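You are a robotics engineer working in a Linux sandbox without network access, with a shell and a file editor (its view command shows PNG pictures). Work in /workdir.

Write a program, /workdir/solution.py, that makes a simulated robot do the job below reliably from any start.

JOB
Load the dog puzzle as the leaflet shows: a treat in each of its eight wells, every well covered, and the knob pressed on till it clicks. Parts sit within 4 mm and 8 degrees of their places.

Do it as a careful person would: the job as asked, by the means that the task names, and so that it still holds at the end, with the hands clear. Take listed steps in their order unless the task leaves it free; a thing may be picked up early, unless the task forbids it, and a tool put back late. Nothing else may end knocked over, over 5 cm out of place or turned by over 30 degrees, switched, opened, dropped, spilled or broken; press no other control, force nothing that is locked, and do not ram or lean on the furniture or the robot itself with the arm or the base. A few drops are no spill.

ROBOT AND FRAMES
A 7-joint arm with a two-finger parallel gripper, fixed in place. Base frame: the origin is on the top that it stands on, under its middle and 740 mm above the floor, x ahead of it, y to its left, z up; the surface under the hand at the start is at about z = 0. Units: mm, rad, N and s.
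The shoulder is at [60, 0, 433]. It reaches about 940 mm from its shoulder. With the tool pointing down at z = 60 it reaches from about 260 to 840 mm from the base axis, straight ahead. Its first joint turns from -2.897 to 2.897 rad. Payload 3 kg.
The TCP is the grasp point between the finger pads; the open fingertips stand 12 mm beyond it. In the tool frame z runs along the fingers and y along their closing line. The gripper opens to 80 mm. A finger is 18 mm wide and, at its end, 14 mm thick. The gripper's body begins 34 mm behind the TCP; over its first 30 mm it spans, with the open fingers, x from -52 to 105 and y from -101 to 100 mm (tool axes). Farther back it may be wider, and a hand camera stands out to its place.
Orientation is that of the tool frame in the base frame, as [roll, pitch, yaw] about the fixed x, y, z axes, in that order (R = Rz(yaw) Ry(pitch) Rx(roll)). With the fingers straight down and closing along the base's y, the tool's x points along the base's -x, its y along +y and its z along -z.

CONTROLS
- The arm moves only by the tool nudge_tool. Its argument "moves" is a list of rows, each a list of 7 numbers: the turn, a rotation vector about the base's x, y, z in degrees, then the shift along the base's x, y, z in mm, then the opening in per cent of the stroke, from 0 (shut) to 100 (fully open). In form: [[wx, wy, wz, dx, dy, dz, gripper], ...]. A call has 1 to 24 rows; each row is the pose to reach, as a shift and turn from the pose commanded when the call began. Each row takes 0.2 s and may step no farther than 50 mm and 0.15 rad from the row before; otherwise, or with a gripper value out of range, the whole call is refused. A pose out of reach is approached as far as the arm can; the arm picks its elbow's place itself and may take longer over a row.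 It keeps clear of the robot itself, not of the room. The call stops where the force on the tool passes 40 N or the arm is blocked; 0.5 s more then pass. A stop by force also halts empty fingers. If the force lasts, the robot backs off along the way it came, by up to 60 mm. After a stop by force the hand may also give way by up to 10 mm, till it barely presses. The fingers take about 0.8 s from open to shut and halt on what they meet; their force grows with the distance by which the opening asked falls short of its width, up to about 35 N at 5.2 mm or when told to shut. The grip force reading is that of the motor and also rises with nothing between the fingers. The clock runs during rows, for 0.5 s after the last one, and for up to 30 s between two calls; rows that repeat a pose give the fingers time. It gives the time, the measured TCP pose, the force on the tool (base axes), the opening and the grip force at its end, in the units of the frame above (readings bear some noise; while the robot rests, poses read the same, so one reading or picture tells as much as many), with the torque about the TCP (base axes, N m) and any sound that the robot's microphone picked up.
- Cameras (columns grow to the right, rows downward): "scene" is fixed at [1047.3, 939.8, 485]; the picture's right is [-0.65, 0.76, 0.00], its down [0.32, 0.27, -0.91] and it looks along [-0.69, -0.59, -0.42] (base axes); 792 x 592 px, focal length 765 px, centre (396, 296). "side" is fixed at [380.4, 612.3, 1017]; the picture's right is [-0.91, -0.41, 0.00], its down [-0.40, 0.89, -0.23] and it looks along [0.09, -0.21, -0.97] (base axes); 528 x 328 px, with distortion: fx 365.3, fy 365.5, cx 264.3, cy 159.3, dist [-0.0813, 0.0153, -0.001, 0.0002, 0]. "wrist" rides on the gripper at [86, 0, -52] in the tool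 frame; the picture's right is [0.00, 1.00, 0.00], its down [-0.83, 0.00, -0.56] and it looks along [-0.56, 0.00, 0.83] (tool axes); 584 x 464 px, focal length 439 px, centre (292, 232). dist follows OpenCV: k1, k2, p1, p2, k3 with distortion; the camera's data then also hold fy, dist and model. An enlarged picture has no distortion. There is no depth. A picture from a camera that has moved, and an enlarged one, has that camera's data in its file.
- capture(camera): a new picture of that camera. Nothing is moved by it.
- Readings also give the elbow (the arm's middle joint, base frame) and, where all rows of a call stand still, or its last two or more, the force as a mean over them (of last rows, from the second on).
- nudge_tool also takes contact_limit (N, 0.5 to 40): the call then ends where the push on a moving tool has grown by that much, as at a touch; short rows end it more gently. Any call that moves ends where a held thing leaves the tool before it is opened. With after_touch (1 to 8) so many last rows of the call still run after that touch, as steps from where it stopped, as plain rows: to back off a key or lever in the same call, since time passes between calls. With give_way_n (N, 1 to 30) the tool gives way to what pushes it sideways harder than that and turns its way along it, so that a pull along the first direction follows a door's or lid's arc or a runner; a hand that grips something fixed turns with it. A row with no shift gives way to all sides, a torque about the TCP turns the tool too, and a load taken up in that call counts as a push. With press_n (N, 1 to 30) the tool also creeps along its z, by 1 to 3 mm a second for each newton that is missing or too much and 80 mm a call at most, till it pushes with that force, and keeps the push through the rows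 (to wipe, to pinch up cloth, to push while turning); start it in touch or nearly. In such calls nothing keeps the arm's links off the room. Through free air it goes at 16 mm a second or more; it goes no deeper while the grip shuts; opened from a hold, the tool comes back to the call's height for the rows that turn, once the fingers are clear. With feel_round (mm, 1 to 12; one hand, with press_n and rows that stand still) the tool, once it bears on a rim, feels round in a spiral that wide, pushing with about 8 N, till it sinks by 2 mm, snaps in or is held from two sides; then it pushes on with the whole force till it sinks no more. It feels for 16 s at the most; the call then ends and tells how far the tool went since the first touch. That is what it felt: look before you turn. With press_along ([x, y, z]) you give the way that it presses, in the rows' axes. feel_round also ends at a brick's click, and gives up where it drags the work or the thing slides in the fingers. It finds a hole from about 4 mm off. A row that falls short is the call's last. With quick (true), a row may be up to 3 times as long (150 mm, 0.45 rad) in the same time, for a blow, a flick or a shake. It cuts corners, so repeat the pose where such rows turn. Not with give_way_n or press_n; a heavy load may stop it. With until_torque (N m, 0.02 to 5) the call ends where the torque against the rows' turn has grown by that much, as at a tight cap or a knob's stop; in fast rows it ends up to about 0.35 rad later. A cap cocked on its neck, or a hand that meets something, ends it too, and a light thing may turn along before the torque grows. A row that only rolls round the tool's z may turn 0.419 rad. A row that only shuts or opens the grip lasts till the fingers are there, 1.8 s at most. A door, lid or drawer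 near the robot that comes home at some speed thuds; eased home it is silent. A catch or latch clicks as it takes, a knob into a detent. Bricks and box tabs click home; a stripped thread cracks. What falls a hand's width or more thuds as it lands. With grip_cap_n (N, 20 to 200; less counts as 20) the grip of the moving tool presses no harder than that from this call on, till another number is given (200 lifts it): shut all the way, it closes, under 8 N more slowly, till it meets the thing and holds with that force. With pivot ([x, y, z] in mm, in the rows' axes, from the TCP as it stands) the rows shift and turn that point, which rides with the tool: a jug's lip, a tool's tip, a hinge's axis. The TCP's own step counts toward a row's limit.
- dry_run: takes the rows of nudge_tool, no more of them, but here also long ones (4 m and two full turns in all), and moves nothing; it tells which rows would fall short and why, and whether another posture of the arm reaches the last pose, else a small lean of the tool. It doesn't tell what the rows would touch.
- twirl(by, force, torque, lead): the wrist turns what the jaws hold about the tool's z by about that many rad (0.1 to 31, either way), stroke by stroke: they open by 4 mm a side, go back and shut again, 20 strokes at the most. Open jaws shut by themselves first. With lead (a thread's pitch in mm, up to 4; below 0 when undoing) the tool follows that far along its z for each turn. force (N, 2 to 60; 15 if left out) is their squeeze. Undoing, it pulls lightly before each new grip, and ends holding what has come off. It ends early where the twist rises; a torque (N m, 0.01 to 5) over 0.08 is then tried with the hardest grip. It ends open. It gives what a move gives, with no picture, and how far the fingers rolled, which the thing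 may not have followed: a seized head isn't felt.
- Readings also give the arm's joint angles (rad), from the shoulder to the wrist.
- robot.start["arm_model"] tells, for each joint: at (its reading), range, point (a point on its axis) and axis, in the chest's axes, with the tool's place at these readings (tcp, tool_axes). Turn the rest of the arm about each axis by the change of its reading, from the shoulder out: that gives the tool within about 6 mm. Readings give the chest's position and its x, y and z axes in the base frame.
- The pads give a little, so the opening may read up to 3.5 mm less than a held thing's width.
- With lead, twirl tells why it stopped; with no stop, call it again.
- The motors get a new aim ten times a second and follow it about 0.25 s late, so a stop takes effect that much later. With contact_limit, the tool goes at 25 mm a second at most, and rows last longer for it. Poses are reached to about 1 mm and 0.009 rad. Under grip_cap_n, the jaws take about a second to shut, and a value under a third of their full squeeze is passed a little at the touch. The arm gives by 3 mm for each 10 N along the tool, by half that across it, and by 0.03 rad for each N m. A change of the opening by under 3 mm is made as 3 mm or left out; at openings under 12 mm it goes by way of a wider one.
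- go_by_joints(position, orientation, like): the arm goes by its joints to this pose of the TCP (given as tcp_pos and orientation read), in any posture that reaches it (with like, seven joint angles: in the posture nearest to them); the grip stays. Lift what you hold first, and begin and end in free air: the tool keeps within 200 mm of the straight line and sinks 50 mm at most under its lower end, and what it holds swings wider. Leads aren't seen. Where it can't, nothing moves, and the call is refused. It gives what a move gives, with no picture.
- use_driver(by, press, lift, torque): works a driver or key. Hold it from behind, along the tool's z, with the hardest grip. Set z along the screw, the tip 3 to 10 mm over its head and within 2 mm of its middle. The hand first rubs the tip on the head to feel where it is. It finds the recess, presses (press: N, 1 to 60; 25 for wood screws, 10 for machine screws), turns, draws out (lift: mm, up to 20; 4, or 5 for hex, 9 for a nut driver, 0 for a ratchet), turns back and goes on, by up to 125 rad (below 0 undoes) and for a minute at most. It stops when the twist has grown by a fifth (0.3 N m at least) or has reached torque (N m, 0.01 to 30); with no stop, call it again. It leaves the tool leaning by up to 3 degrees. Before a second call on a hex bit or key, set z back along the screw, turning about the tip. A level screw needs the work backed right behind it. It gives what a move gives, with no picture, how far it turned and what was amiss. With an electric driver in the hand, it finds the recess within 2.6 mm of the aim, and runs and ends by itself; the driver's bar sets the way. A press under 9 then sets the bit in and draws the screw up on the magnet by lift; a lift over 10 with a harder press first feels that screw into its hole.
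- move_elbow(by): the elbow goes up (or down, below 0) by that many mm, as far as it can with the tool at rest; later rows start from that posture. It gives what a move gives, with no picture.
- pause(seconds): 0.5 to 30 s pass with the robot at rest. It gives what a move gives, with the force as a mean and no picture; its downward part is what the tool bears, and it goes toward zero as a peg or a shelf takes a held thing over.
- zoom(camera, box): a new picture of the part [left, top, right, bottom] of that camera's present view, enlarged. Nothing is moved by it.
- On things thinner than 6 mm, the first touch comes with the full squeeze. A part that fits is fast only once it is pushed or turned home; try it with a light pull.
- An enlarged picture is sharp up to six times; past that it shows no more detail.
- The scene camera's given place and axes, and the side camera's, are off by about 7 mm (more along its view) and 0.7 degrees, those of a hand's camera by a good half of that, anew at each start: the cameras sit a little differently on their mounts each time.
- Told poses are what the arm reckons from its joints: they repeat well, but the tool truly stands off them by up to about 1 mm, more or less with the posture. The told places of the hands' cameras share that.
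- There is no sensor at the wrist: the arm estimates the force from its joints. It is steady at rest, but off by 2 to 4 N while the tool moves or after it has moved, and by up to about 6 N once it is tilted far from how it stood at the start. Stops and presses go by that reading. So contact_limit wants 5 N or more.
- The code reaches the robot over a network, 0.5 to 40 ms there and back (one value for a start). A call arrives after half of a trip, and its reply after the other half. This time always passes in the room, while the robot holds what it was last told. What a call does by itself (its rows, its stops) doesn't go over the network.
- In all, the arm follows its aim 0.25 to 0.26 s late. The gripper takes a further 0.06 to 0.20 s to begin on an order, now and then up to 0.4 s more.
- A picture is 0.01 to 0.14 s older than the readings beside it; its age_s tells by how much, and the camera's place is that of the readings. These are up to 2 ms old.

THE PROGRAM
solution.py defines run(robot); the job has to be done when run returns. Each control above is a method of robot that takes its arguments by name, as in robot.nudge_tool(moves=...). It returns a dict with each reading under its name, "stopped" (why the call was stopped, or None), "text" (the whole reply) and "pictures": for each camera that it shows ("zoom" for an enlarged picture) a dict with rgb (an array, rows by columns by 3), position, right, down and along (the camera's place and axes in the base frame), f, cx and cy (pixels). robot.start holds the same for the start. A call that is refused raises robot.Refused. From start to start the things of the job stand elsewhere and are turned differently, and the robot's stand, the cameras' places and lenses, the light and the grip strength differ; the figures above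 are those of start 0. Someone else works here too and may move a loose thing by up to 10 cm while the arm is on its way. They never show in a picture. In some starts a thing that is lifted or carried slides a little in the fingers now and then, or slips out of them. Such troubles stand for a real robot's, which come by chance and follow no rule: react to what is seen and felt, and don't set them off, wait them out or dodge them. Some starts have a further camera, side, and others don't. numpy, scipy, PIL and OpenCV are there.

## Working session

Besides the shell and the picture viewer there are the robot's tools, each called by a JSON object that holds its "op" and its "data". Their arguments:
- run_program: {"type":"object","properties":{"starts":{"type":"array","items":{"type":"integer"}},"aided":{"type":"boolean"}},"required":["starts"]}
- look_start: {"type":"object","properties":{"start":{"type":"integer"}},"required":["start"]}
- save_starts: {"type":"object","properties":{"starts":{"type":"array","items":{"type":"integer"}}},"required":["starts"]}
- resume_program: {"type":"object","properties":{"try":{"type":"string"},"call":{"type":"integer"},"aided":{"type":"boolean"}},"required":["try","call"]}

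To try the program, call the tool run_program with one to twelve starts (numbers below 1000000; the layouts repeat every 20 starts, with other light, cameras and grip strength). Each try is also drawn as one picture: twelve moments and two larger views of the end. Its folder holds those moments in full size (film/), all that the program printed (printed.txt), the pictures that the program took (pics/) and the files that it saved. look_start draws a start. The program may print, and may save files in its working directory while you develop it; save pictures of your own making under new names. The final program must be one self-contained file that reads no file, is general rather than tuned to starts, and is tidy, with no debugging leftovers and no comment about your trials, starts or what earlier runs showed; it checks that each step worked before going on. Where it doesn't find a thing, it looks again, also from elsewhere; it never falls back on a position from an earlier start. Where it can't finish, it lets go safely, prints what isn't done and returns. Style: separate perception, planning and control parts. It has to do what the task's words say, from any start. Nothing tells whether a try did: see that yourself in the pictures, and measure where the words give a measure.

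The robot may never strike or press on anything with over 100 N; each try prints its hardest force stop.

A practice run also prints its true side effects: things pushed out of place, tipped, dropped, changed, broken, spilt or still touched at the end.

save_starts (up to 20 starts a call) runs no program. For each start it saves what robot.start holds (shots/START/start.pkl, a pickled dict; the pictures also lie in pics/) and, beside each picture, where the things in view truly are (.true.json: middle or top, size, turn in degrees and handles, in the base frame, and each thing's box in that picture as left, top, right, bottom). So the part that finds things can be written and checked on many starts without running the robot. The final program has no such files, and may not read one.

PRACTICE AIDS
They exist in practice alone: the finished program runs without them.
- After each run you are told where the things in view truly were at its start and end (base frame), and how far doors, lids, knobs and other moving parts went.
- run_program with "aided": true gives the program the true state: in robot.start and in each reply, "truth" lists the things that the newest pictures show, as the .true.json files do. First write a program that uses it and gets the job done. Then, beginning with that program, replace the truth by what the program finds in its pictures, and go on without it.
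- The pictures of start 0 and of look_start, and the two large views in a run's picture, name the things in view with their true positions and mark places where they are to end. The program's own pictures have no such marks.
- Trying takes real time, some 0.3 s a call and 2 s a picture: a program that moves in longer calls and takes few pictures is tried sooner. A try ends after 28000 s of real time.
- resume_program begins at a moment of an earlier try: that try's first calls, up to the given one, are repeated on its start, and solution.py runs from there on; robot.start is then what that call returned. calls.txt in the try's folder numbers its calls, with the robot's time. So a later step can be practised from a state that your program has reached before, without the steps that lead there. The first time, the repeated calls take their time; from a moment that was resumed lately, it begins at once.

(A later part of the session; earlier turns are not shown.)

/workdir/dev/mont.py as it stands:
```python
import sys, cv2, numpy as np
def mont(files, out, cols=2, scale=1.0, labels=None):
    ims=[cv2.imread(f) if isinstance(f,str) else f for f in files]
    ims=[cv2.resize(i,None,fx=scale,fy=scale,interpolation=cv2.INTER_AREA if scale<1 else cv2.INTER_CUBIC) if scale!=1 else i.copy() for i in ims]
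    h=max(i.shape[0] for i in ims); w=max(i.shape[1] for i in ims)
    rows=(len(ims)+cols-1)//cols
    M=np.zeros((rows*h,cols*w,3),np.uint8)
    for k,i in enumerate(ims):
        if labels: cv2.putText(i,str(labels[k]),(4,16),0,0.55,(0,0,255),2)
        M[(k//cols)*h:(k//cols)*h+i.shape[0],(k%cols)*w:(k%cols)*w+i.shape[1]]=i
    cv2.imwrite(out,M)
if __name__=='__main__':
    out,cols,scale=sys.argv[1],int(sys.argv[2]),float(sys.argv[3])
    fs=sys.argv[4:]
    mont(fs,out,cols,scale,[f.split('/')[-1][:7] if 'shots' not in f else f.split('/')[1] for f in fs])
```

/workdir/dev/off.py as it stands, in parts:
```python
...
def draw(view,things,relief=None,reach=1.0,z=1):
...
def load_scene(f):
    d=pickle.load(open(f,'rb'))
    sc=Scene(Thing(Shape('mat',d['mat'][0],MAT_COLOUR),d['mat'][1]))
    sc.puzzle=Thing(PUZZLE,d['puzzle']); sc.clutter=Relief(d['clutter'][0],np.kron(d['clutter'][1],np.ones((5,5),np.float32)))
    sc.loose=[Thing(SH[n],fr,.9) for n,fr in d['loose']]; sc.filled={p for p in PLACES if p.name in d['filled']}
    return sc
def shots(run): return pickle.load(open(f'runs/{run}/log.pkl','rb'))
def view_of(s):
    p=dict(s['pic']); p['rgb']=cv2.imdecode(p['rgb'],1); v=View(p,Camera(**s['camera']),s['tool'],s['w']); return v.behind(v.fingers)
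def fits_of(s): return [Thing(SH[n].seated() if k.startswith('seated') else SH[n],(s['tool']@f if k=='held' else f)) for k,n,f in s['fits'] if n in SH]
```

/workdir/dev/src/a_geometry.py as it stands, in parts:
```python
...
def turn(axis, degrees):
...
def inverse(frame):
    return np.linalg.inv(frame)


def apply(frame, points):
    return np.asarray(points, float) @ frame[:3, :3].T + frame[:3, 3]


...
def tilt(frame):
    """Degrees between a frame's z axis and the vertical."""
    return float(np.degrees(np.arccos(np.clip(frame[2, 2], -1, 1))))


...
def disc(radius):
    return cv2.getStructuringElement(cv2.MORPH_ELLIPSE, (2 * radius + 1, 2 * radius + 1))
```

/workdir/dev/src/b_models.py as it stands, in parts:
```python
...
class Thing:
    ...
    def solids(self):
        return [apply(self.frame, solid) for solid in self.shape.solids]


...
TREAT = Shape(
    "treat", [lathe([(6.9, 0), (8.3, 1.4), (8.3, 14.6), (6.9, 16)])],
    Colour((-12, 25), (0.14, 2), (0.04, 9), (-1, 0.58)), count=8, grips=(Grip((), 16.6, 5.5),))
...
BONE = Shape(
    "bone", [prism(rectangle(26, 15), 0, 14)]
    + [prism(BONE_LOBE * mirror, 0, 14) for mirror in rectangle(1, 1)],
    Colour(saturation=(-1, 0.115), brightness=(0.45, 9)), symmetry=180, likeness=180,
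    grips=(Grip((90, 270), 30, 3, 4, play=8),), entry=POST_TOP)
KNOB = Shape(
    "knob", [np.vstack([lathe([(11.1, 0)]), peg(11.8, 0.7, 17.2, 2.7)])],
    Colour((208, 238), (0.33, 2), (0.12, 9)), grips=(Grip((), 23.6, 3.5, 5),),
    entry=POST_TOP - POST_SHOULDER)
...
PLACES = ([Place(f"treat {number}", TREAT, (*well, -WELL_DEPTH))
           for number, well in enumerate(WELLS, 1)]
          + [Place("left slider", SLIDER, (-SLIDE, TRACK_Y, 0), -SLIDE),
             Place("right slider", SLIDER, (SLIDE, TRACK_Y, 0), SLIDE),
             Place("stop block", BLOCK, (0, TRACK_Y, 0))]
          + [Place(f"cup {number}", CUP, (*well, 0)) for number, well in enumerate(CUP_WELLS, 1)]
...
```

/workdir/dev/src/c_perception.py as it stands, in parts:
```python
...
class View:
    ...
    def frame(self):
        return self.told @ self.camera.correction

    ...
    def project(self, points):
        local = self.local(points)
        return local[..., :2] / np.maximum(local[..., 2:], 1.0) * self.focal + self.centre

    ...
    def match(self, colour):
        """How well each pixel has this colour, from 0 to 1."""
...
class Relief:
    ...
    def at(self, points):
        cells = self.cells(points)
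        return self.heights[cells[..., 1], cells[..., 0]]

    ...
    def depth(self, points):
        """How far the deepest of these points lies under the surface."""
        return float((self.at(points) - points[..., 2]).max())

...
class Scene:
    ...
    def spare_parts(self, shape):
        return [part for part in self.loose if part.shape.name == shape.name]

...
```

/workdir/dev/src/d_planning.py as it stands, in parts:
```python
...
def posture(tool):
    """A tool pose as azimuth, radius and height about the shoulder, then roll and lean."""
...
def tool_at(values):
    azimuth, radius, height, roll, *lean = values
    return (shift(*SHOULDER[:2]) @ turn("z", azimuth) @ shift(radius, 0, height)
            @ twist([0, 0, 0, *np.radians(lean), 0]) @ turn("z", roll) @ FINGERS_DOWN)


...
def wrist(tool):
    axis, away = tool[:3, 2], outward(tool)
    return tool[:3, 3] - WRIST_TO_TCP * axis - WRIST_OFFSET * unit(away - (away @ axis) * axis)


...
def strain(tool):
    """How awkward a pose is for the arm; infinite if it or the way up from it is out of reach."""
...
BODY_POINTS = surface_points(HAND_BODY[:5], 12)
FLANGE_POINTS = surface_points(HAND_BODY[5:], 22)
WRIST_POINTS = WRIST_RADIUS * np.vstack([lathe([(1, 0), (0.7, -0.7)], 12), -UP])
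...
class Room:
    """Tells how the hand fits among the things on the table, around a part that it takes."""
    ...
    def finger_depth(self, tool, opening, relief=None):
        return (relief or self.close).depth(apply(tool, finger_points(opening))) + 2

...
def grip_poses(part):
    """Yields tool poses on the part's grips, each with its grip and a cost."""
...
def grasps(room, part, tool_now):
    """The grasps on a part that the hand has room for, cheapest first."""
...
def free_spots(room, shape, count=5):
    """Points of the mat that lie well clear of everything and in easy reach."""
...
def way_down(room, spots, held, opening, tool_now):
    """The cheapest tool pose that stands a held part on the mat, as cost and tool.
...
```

View /workdir/dev/img/a.png

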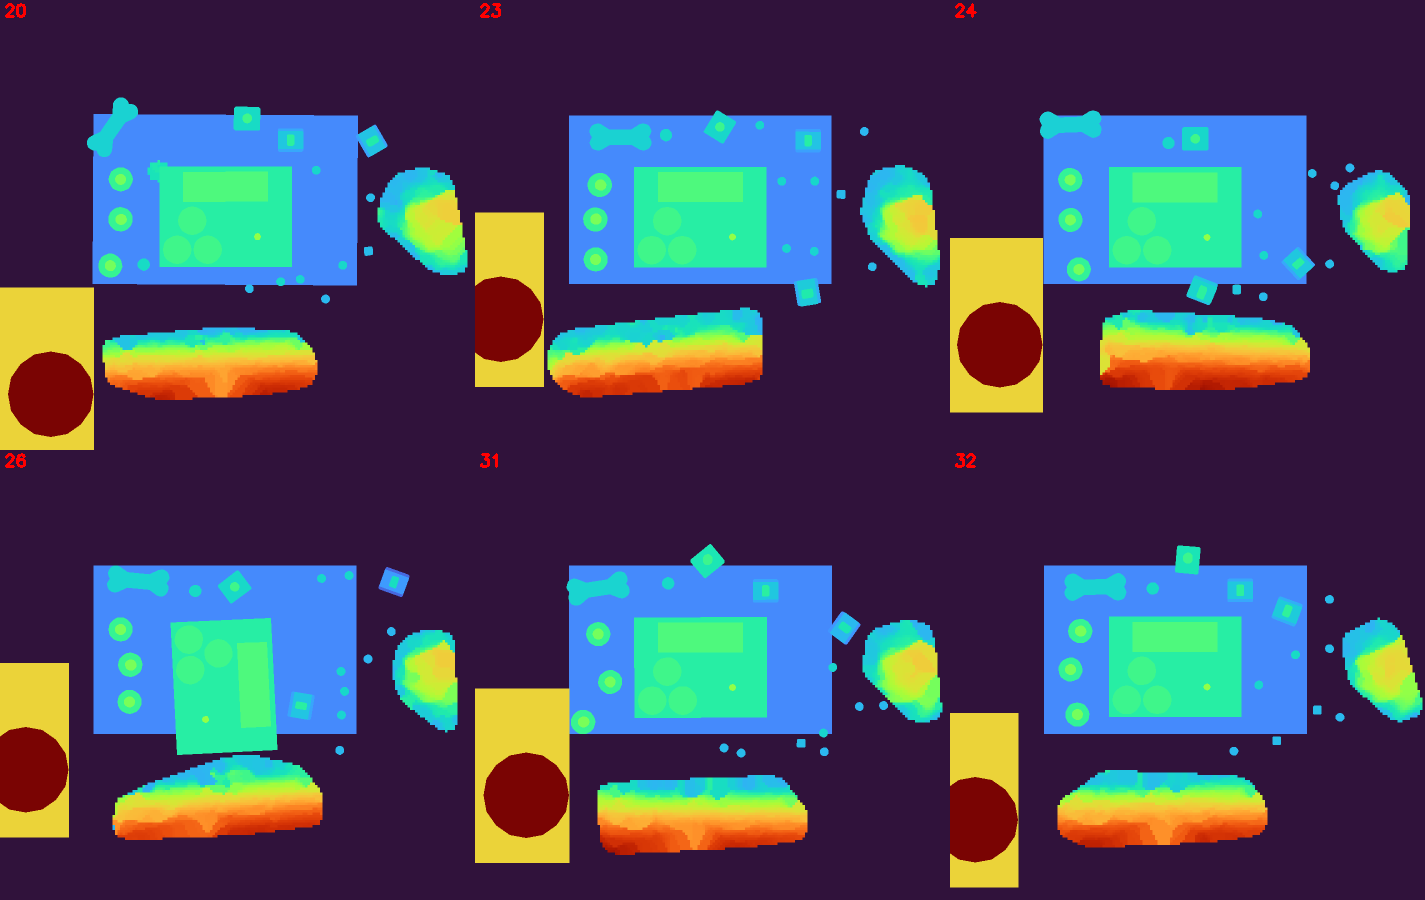

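```bash
cd /workdir && python3 - <<'E'
exec(open('dev/off.py').read())
now=tool_at((30,500,150,0,0,0))
for s in (20,23,24,31,32):
    sc=load_scene(f'runs/012_start{s}/scene1.pkl')
    sc.loose=[p for p in sc.loose if p.shape is not TREAT or tilt(p.frame)>50]
    for part in [p for p in sc.loose if tilt(p.frame)>50]:
        room=Room(sc,part); gp=list(grip_poses(part)); ok=[g for g in gp if np.isfinite(strain(g[0]))]
        gs=grasps(room,part,now)
        print(s,len(gp),len(ok),len(gs),'rises',sorted(round(max(room.finger_depth(g[0],26.6),room.finger_depth(g[0],16.6)),1) for g in ok)[:8],[ (posture(g.tool)[3:].round()) for g in gs[:3]])
        spots=free_spots(room,TREAT)
        for g in gs[:3]:
            held=inverse(g.tool)@part.frame
            print('   ',tilt(held),way_down(room,spots,Thing(TREAT,held),26.6,g.tool)[0])
E
```

```text
20 120 46 22 rises [2.4, 2.4, 2.8, 2.8, 2.8, 2.8, 2.8, 2.8] [array([-18.,  -0.,  -0.]), array([-18.,  -1.,  -4.]), array([-18.,  -2.,  -8.])]
    91.72107683330485 inf
    87.72107683330486 inf
    83.72107683330486 inf
23 120 42 23 rises [2.5, 2.5, 2.8, 2.8, 2.8, 2.8, 3.0, 3.0] [array([-21.,  -0.,  -0.]), array([-21.,   1.,   4.]), array([-21.,  -1.,  -4.])]
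    92.44990466429833 inf
    96.44990466429834 inf
    88.44990466429834 inf
24 120 60 7 rises [2.7, 2.7, 3.0, 3.0, 3.1, 3.1, 3.3, 3.3] [array([-101.,   -0.,    0.]), array([-101.,    4.,   -1.]), array([-101.,   -4.,    1.])]
    102.68909998381663 inf
    98.68909998381662 inf
    106.68909998381663 inf
31 120 60 23 rises [2.2, 2.2, 2.5, 2.5, 2.6, 2.6, 2.6, 2.6] [array([-101.,   -0.,    0.]), array([79., -8.,  2.]), array([-101.,    4.,   -1.])]
    91.48173017886529 inf
    83.4817301788653 inf
    95.48173017886529 inf
32 120 42 33 rises [2.3, 2.3, 2.7, 2.7, 2.7, 2.7, 2.7, 2.7] [array([-18.,   0.,  -0.]), array([-18.,   1.,   4.]), array([-18.,  -1.,  -4.])]
    91.63864601780018 inf
    95.63864601780018 inf
    87.63864601780018 inf
32 120 60 11 rises [2.5, 2.5, 2.9, 2.9, 2.9, 2.9, 3.2, 3.2] [array([77., -8.,  2.]), array([77.,  0.,  0.]), array([77., -4.,  1.])]
    82.02827758292968 inf
    90.02827758292968 inf
    86.02827758292968 inf
```

```bash
cd /workdir && python3 - <<'E'
exec(open('dev/off.py').read())
now=tool_at((30,500,150,0,0,0))
for s in (20,31):
    sc=load_scene(f'runs/012_start{s}/scene1.pkl')
    sc.loose=[p for p in sc.loose if p.shape is not TREAT or tilt(p.frame)>50]
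    for part in [p for p in sc.loose if tilt(p.frame)>50]:
        room=Room(sc,part); gs=grasps(room,part,now)
        spots=free_spots(room,TREAT); print(spots)
        for g in gs:
            held=inverse(g.tool)@part.frame
            print('   ',posture(g.tool)[3:].round(),round(tilt(held)),Thing(TREAT,held).middle,way_down(room,spots,Thing(TREAT,held),26.6,g.tool)[0])
E
```

```text
[array([609.2, 278.8,   8. ]), array([609.2, 328.8,   8. ]), array([334.2, 508.8,   8. ]), array([609.2, 378.8,   8. ]), array([384.2, 503.8,   8. ])]
    [-18.  -0.  -0.] 92 [ 6.6 -0.   5.6] inf
    [-18.  -1.  -4.] 88 [6.8 0.  5.5] inf
    [-18.  -2.  -8.] 84 [ 7.2 -0.   5.3] inf
    [-18.  -0.  -0.] 92 [-6.6  0.   5.6] inf
    [-18.  -1.  -4.] 88 [-6.4  0.   6.4] inf
    [-18.  -2.  -8.] 84 [-6.3  0.   7.2] inf
    [-18.   1.   4.] 96 [-7.   0.   5.5] inf
    [-18.  -4. -11.] 80 [-6.1  0.   8. ] inf
    [-18.   2.   8.] 100 [-7.4  0.   5.3] inf
    [-18.  -5. -15.] 76 [-5.9 -0.   8.6] inf
    [-18.  -6. -19.] 72 [-5.6 -0.   9.3] inf
    [162.  -4. -11.] 80 [6.1 0.  8. ] inf
    [162.  -5. -15.] 76 [5.9 0.  8.6] inf
    [-18.  -8. -23.] 68 [-5.2 -0.   9.8] inf
    [162.  -2.  -8.] 84 [ 6.3 -0.   7.2] inf
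    [162.  -6. -19.] 72 [ 5.6 -0.   9.3] inf
    [162.  -8. -23.] 68 [5.2 0.  9.8] inf
    [162.  -9. -27.] 64 [ 4.8 -0.  10.3] inf
    [162. -10. -30.] 60 [ 4.4  0.  10.7] inf
    [162. -11. -34.] 56 [ 4. -0. 11.] inf
    [162. -13. -38.] 52 [ 3.4 -0.  11.4] inf
    [162. -14. -42.] 48 [ 2.7 -0.  11.7] inf
[array([608.3, 181. ,   8. ]), array([608.3, 231. ,   8. ]), array([608.3, 281. ,   8. ]), array([603.3, 331. ,   8. ]), array([463.3, 406. ,   8. ])]
    [-101.   -0.    0.] 91 [6.6 0.  5.4] inf
    [79. -8.  2.] 83 [-7.2 -0.   5.1] inf
    [-101.    4.   -1.] 95 [6.6 0.  6.2] inf
    [-101.   -4.    1.] 87 [6.8 0.  5.3] inf
    [-101.    8.   -2.] 99 [ 6.5 -0.   7. ] inf
    [-101.   -8.    2.] 83 [7.2 0.  5.1] inf
    [77. -8.  2.] 83 [6.3 0.  7. ] inf
    [77.  0.  0.] 91 [6.6 0.  5.4] inf
    [-101.   12.   -2.] 103 [6.3 0.  7.7] inf
    [ 77. -12.   3.] 79 [6.2 0.  7.7] inf
    [77. -4.  1.] 87 [6.4 0.  6.2] inf
    [-103.   -0.   -0.] 91 [-6.6 -0.   5.4] inf
    [-101.   16.   -3.] 107 [6.1 0.  8.4] inf
    [ 77. -16.   4.] 75 [6.  0.  8.4] inf
    [-103.   -4.    1.] 87 [-6.4 -0.   6.2] inf
    [-101.   20.   -4.] 111 [5.8 0.  9.1] inf
    [ 77. -19.   4.] 71 [5.7 0.  9. ] inf
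    [-103.   -8.    2.] 83 [-6.3 -0.   7. ] inf
    [-103.  -12.    3.] 79 [-6.2 -0.   7.7] inf
    [ 77. -23.   5.] 67 [5.3 0.  9.6] inf
    [-103.  -16.    4.] 75 [-6.  -0.   8.4] inf
    [-103.  -19.    4.] 71 [-5.7 -0.   9. ] inf
    [-103.  -23.    5.] 67 [-5.3 -0.   9.6] inf
```

```bash
cd /workdir && for s in 31; do grep -n "^  mv\|^elbow" runs/012_start$s/log.txt | sed 's/ e\[.*q\[/ q[/' | cut -c1-100 | awk 'NR<22 || (NR>150 && NR<175)'; done; grep -m1 "^dry" runs/012_start24/log.txt; grep -B12 -m1 "has moved" runs/012_start24/log.txt | grep -v "^  mv" | cut -c1-170
```

```text
1:  mv t2 [347.6 338.4 389.1] q[ 0.8 -0.3  0.   2.5  0.   0.9  0.9]   
2:  mv t4 [320.7 150.5 487. ] q[ 0.8 -0.4 -0.2  2.3 -0.1  1.9 -0. ]   
4:  mv t6 [278.9 206.6 487. ] q[ 0.9 -0.4 -0.1  2.3  0.   1.9  0.1]   
6:  mv t10 [641.8 122.6 488.4] q[ 0.4  0.6 -0.3  1.   0.1  2.1 -0.1]   
8:  mv t12 [623.4 190.1 488.4] q[ 0.5  0.6 -0.3  1.   0.2  2.1 -0. ]   
10:  mv t15 [565.3 360.7 498.8] q[ 0.8  0.5 -0.2  1.1  0.1  1.9 -0.1]   
12:  mv t16 [521.5 415.3 498.8] q[ 0.8  0.5 -0.2  1.1  0.1  1.9  0. ]   
14:  mv t19 [299.1 447.1 488.4] q[ 1.1  0.2  0.   1.6 -0.   1.9 -0.1]   
16:  mv t21 [235.2 475.7 488.4] q[1.2 0.2 0.  1.6 0.  1.9 0.1]   
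19:  mv t27 [329.5 329.8 343.2] q[ 1.  -0.2 -0.1  2.5  0.1  1.   1. ]   
20:  mv t29 [339.7 299.4 314.1] q[ 0.9 -0.2 -0.1  2.6  0.2  0.8  1.2]   
22:  mv t34 [430.5 247.4 314.1] q[ 1.  -0.1 -0.4  2.6 -0.2  0.7 -0.8]   
23:  mv t36 [472.3 211.3 314.1] q[ 1.  -0.1 -0.5  2.5 -0.3  0.6 -1.8]   
50:  mv t52 [656.2  86.9  97.2] q[ 0.5  0.8 -0.3  1.9  0.5  0.5 -2.3]   
54:  mv t54 [656.9  88.1  42.1] q[ 0.4  0.9 -0.3  1.9  0.5  0.4 -2.3]   
58:  mv t55 [656.9  87.8  42.6] q[ 0.4  0.9 -0.3  1.9  0.5  0.4 -2.3]   
59:  mv t56 [656.9  87.8  42.7] q[ 0.4  0.9 -0.3  1.9  0.5  0.4 -2.3] {'grip_cap_n': 200}  
60:  mv t58 [656.9  87.8  18.6] q[ 0.4  1.  -0.2  1.8  0.5  0.4 -2.3] {'contact_limit': 8}  
61:  mv t60 [656.9  87.8  18.6] q[ 0.4  1.  -0.2  1.8  0.5  0.4 -2.3] {'grip_cap_n': 20}  
62:  mv t62 [656.9  87.8  54.6] q[ 0.4  0.9 -0.3  1.9  0.5  0.5 -2.3]   
63:  mv t64 [509.4 215.9 107.6] q[ 0.8  0.6 -0.3  2.3  0.5  0.3 -2.2]   
dry would fall short: row 8, 9, 10, 11, 12, 13 (row 8: joint 2, 7 at its end (1 is at the shoulder); short by 13.0 mm and 1.449 rad; another posture of th
 view 19 (real 107)
puzzle puzzle [409.3 256.1  34.9] h-179.7 t0.1 sc 0.90 d[-0.1  0.1 -0.1] r[ 0.  0. -0.]
well 0.55 0.0
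plan treat 3 [576. 261.  16.] cost 0.2/7.0  [ 27. 579.  26.   3.   0.  -0.] [ 38. 511.  58.   3.   0.   0.] 34.6
 view 20 (real 112)
part treat [575.8 263.6  15.7] h2.0 t14.0 sc 0.54 d[-0.3  2.2 -0.4] r[  9.  -10.7  -1.4] [0.54, 0.54, 0.38, 0.49, 0.31, 0.4]
plan treat 3 [576. 264.  16.] cost 3.9/9.7  [ 27. 577.  27. -26.   3. -14.] [ 38. 512.  58. -25.   0.   0.] 34.6
 view 21 (real 116)
part treat [576.8 263.8  16.6] h-3.5 t29.0 sc 0.50 d[1.  0.2 0.9] r[  4.8 -14.7  -3.8] [0.5, 0.51, 0.39, 0.39, 0.31, 0.32]
MISHAP the treat has moved
```

```bash
cd /workdir && cat > dev/crop.py <<'E'
exec(open('dev/off.py').read())
def crop(run,k,z=3,half=60,which=0,colour=True):
    s=shots(run)[k]; v=view_of(s); fs=fits_of(s); t=fs[which]
    c=v.project(t.middle).round().astype(int); x0,y0=np.clip(c-half,0,(584-2*half,464-2*half))
    sl=(slice(y0*z,(y0+2*half)*z),slice(x0*z,(x0+2*half)*z))
    im=draw(v,fs[which:which+1],z=z)[sl]
    m=cv2.resize((v.match(t.shape.colour)*255).astype(np.uint8),None,fx=z,fy=z)[sl]
    return [im,cv2.cvtColor(m,cv2.COLOR_GRAY2BGR)] if colour else [im]
E
python3 - <<'E'
exec(open('dev/crop.py').read())
ims=crop('012_start24',20)+crop('012_start24',21)+crop('011_start22',30)+crop('011_start22',31)
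mont(ims,'dev/img/a.png',4)
import re,collections
for r in sorted(glob.glob('runs/012*')):
    L=open(r+'/log.txt').read()
    print(r,[float(x) for x in re.findall(r'^part treat.* sc (\S+)',L,re.M)])
E
```

```text
runs/012_start20 [0.82, 0.88, 0.73, 0.77, 0.77, 0.75, 0.76, 0.79, 0.81, 0.84, 0.8, 0.85, 0.65, 0.74, 0.65, 0.76]
runs/012_start23 [0.74, 0.78, 0.79, 0.83, 0.73, 0.74, 0.84, 0.89, 0.79, 0.83, 0.89, 0.94, 0.9, 0.84, 0.6, 0.73, 0.83]
runs/012_start24 [0.81, 0.87, 0.63, 0.75, 0.54, 0.5, 0.81, 0.81, 0.78, 0.77, 0.82, 0.82, 0.7, 0.77, 0.83, 0.79]
runs/012_start26 [0.74, 0.83, 0.79, 0.79, 0.82, 0.85, 0.76, 0.88, 0.67, 0.75, 0.76, 0.82, 0.84, 0.88, 0.82, 0.67]
runs/012_start31 [0.88, 0.92, 0.9, 0.93, 0.9, 0.9, 0.9, 0.91, 0.76, 0.82, 0.7, 0.78]
runs/012_start32 [0.77, 0.83, 0.79, 0.81, 0.9, 0.84, 0.84, 0.87, 0.9, 0.9, 0.91, 0.89]
```

View /workdir/dev/img/a.png

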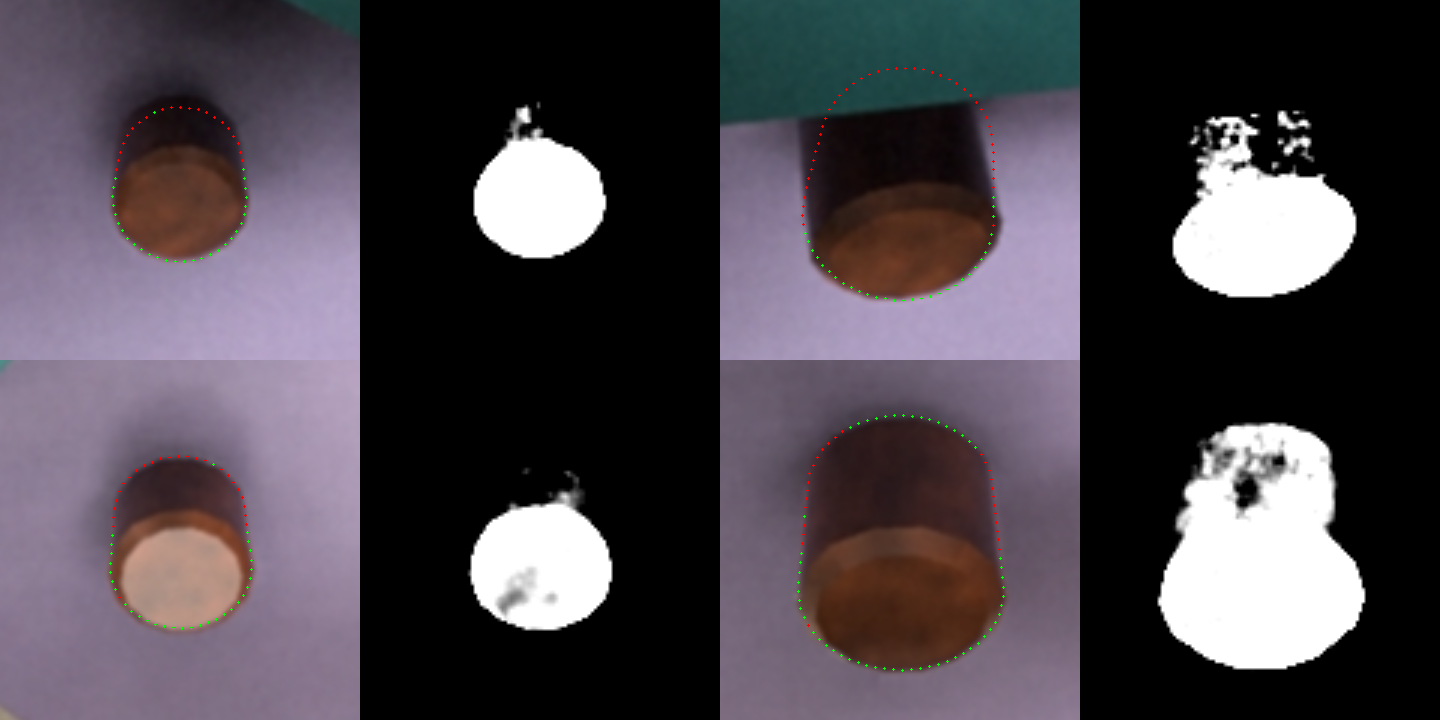

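```bash
cd /workdir && python3 - <<'E'
exec(open('dev/crop.py').read())
sc=load_scene('runs/012_start26/scene1.pkl'); sc.filled=set(PLACES[:14]); sc.loose=[p for p in sc.loose if p.shape in (BONE,KNOB)]
part=sc.spare_parts(BONE)[0]; room=Room(sc,part); place=PLACES[14]
for g in grasps(room,part,tool_at((30,500,150,0,0,0)))[:40:4]:
    held=inverse(g.tool)@part.frame
    for yaw in (0,180):
        tool=place.frame(sc.puzzle)@turn('z',yaw)@inverse(held)
        body=apply(tool,BODY_POINTS); 
        print(posture(tool).round(),'strain %.1f fing %.1f wide %.1f clut %.1f flange %.1f wrist %.1f'%(strain(tool),room.finger_depth(tool,40),room.wide.depth(body)+4,room.clutter.depth(body)+8,room.far.depth(apply(tool,FLANGE_POINTS))+12,room.far.depth(wrist(tool)+WRIST_POINTS)+12))
print([ (y,int(sc.clutter.at(np.array([[421.,y]]))[0])) for y in range(50,-130,-10)])
# treat side colours
H=[]
for r in sorted(glob.glob('runs/01[12]*')):
    h=[]
    for s in shots(r[5:]):
        if s['fits'] and s['fits'][0][:2]==('part','treat'):
            v=view_of(s); t=fits_of(s)[0]
            m=cv2.fillConvexPoly(np.zeros((464,584),np.uint8),cv2.convexHull(v.project(t.solids[0]).round().astype(np.int32)),1); m=cv2.erode(m,disc(4))
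            hsv=cv2.cvtColor((v.smooth*v.camera.gains).astype(np.float32),cv2.COLOR_RGB2HSV)[m>0]; hsv[:,0]=(hsv[:,0]+180)%360-180; h.append(hsv)
    h=np.vstack(h); print(r,np.percentile(h,[2,5,15,50,98],axis=0).T.round(2).tolist())
E
```

```text
[  16.  374.   49. -103.    0.    0.] strain 2.9 fing -0.6 wide -12.0 clut -74.5 flange -87.0 wrist -164.1
[ 16. 374.  49.  77.   0.   0.] strain 0.0 fing -0.6 wide -18.0 clut -55.3 flange -86.0 wrist -164.1
[ 16. 374.  49.  77. -10.   2.] strain 2.0 fing -0.3 wide -16.0 clut -70.7 flange -71.5 wrist -164.9
[  16.  374.   49. -103.   10.   -2.] strain 4.9 fing -0.3 wide -18.9 clut -70.6 flange -87.4 wrist -158.1
[  15.  374.   49. -103.   20.   -4.] strain 7.0 fing -0.2 wide -21.5 clut -65.7 flange -92.7 wrist -106.7
[ 16. 374.  49.  77. -19.   5.] strain 4.1 fing -0.2 wide -13.0 clut -65.8 flange -61.7 wrist -152.6
[ 16. 374.  49.  77. -19.   5.] strain 4.1 fing -0.2 wide -13.0 clut -65.8 flange -61.7 wrist -152.6
[  15.  374.   49. -103.   20.   -4.] strain 7.0 fing -0.2 wide -21.5 clut -65.7 flange -92.7 wrist -106.7
[  14.  372.   49. -102.   10.   -2.] strain 4.8 fing -0.3 wide -20.8 clut -70.6 flange -90.8 wrist -158.4
[ 17. 376.  49.  76. -10.   2.] strain 2.0 fing -0.3 wide -17.9 clut -70.7 flange -74.4 wrist -165.2
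[ 16. 374.  50.  77. -27.   6.] strain 5.8 fing -0.3 wide -8.1 clut -58.7 flange -34.5 wrist -120.4
[  15.  373.   50. -103.   27.   -6.] strain 8.6 fing -0.3 wide -21.0 clut -58.5 flange -64.8 wrist -54.3
[ 14. 372.  49.  78.  10.  -2.] strain 2.1 fing -0.3 wide -6.3 clut -21.1 flange -89.8 wrist -158.4
[  17.  376.   49. -104.  -10.    2.] strain 5.0 fing -0.3 wide 3.7 clut -68.6 flange -74.4 wrist -165.2
[  15.  372.   49. -102.  -19.    4.] strain 6.9 fing -0.2 wide 23.5 clut -50.3 flange -61.7 wrist -158.3
[ 17. 375.  49.  76.  20.  -5.] strain 4.1 fing -0.2 wide -6.9 clut -12.3 flange -91.0 wrist -119.9
[ 17. 376.  49.  76. -19.   5.] strain 4.1 fing -0.2 wide -9.1 clut -65.8 flange -46.7 wrist -130.7
[  14.  372.   49. -101.   20.   -4.] strain 6.9 fing -0.2 wide -21.5 clut -65.7 flange -77.6 wrist -92.9
[ 16. 374.  49.  59.   0.   0.] strain 0.0 fing -0.6 wide -19.0 clut -69.8 flange -86.0 wrist -164.1
[  16.  374.   49. -121.    0.    0.] strain inf fing -0.6 wide -19.0 clut -74.5 flange -87.0 wrist -164.1
[(50, 0), (40, 0), (30, 0), (20, 0), (10, 15), (0, 15), (-10, 15), (-20, 15), (-30, 15), (-40, 80), (-50, 80), (-60, 94), (-70, 111), (-80, 126), (-90, 139), (-100, 140), (-110, 139), (-120, 139)]
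runs/011_start22 [[-15.25, -7.74, 4.45, 16.74, 21.95], [0.26, 0.34, 0.41, 0.56, 0.71], [0.21, 0.24, 0.27, 0.39, 0.94]]
runs/012_start20 [[-7.92, -0.38, 12.27, 16.66, 24.38], [0.29, 0.32, 0.39, 0.51, 0.63], [0.3, 0.32, 0.36, 0.49, 0.89]]
runs/012_start23 [[-10.92, -3.23, 6.51, 15.81, 21.67], [0.34, 0.38, 0.44, 0.57, 0.73], [0.22, 0.26, 0.31, 0.43, 0.75]]
runs/012_start24 [[-23.76, -6.46, 13.21, 17.48, 25.51], [0.35, 0.41, 0.47, 0.56, 0.76], [0.11, 0.19, 0.27, 0.41, 0.77]]
runs/012_start26 [[-8.05, -2.32, 6.3, 16.92, 23.49], [0.34, 0.37, 0.44, 0.57, 0.75], [0.19, 0.22, 0.26, 0.38, 0.79]]
runs/012_start31 [[11.33, 13.05, 15.42, 18.21, 25.34], [0.31, 0.35, 0.45, 0.59, 0.75], [0.31, 0.34, 0.4, 0.53, 0.87]]
runs/012_start32 [[-0.79, 5.68, 14.84, 17.94, 22.9], [0.42, 0.46, 0.51, 0.6, 0.73], [0.3, 0.32, 0.38, 0.54, 0.86]]
```

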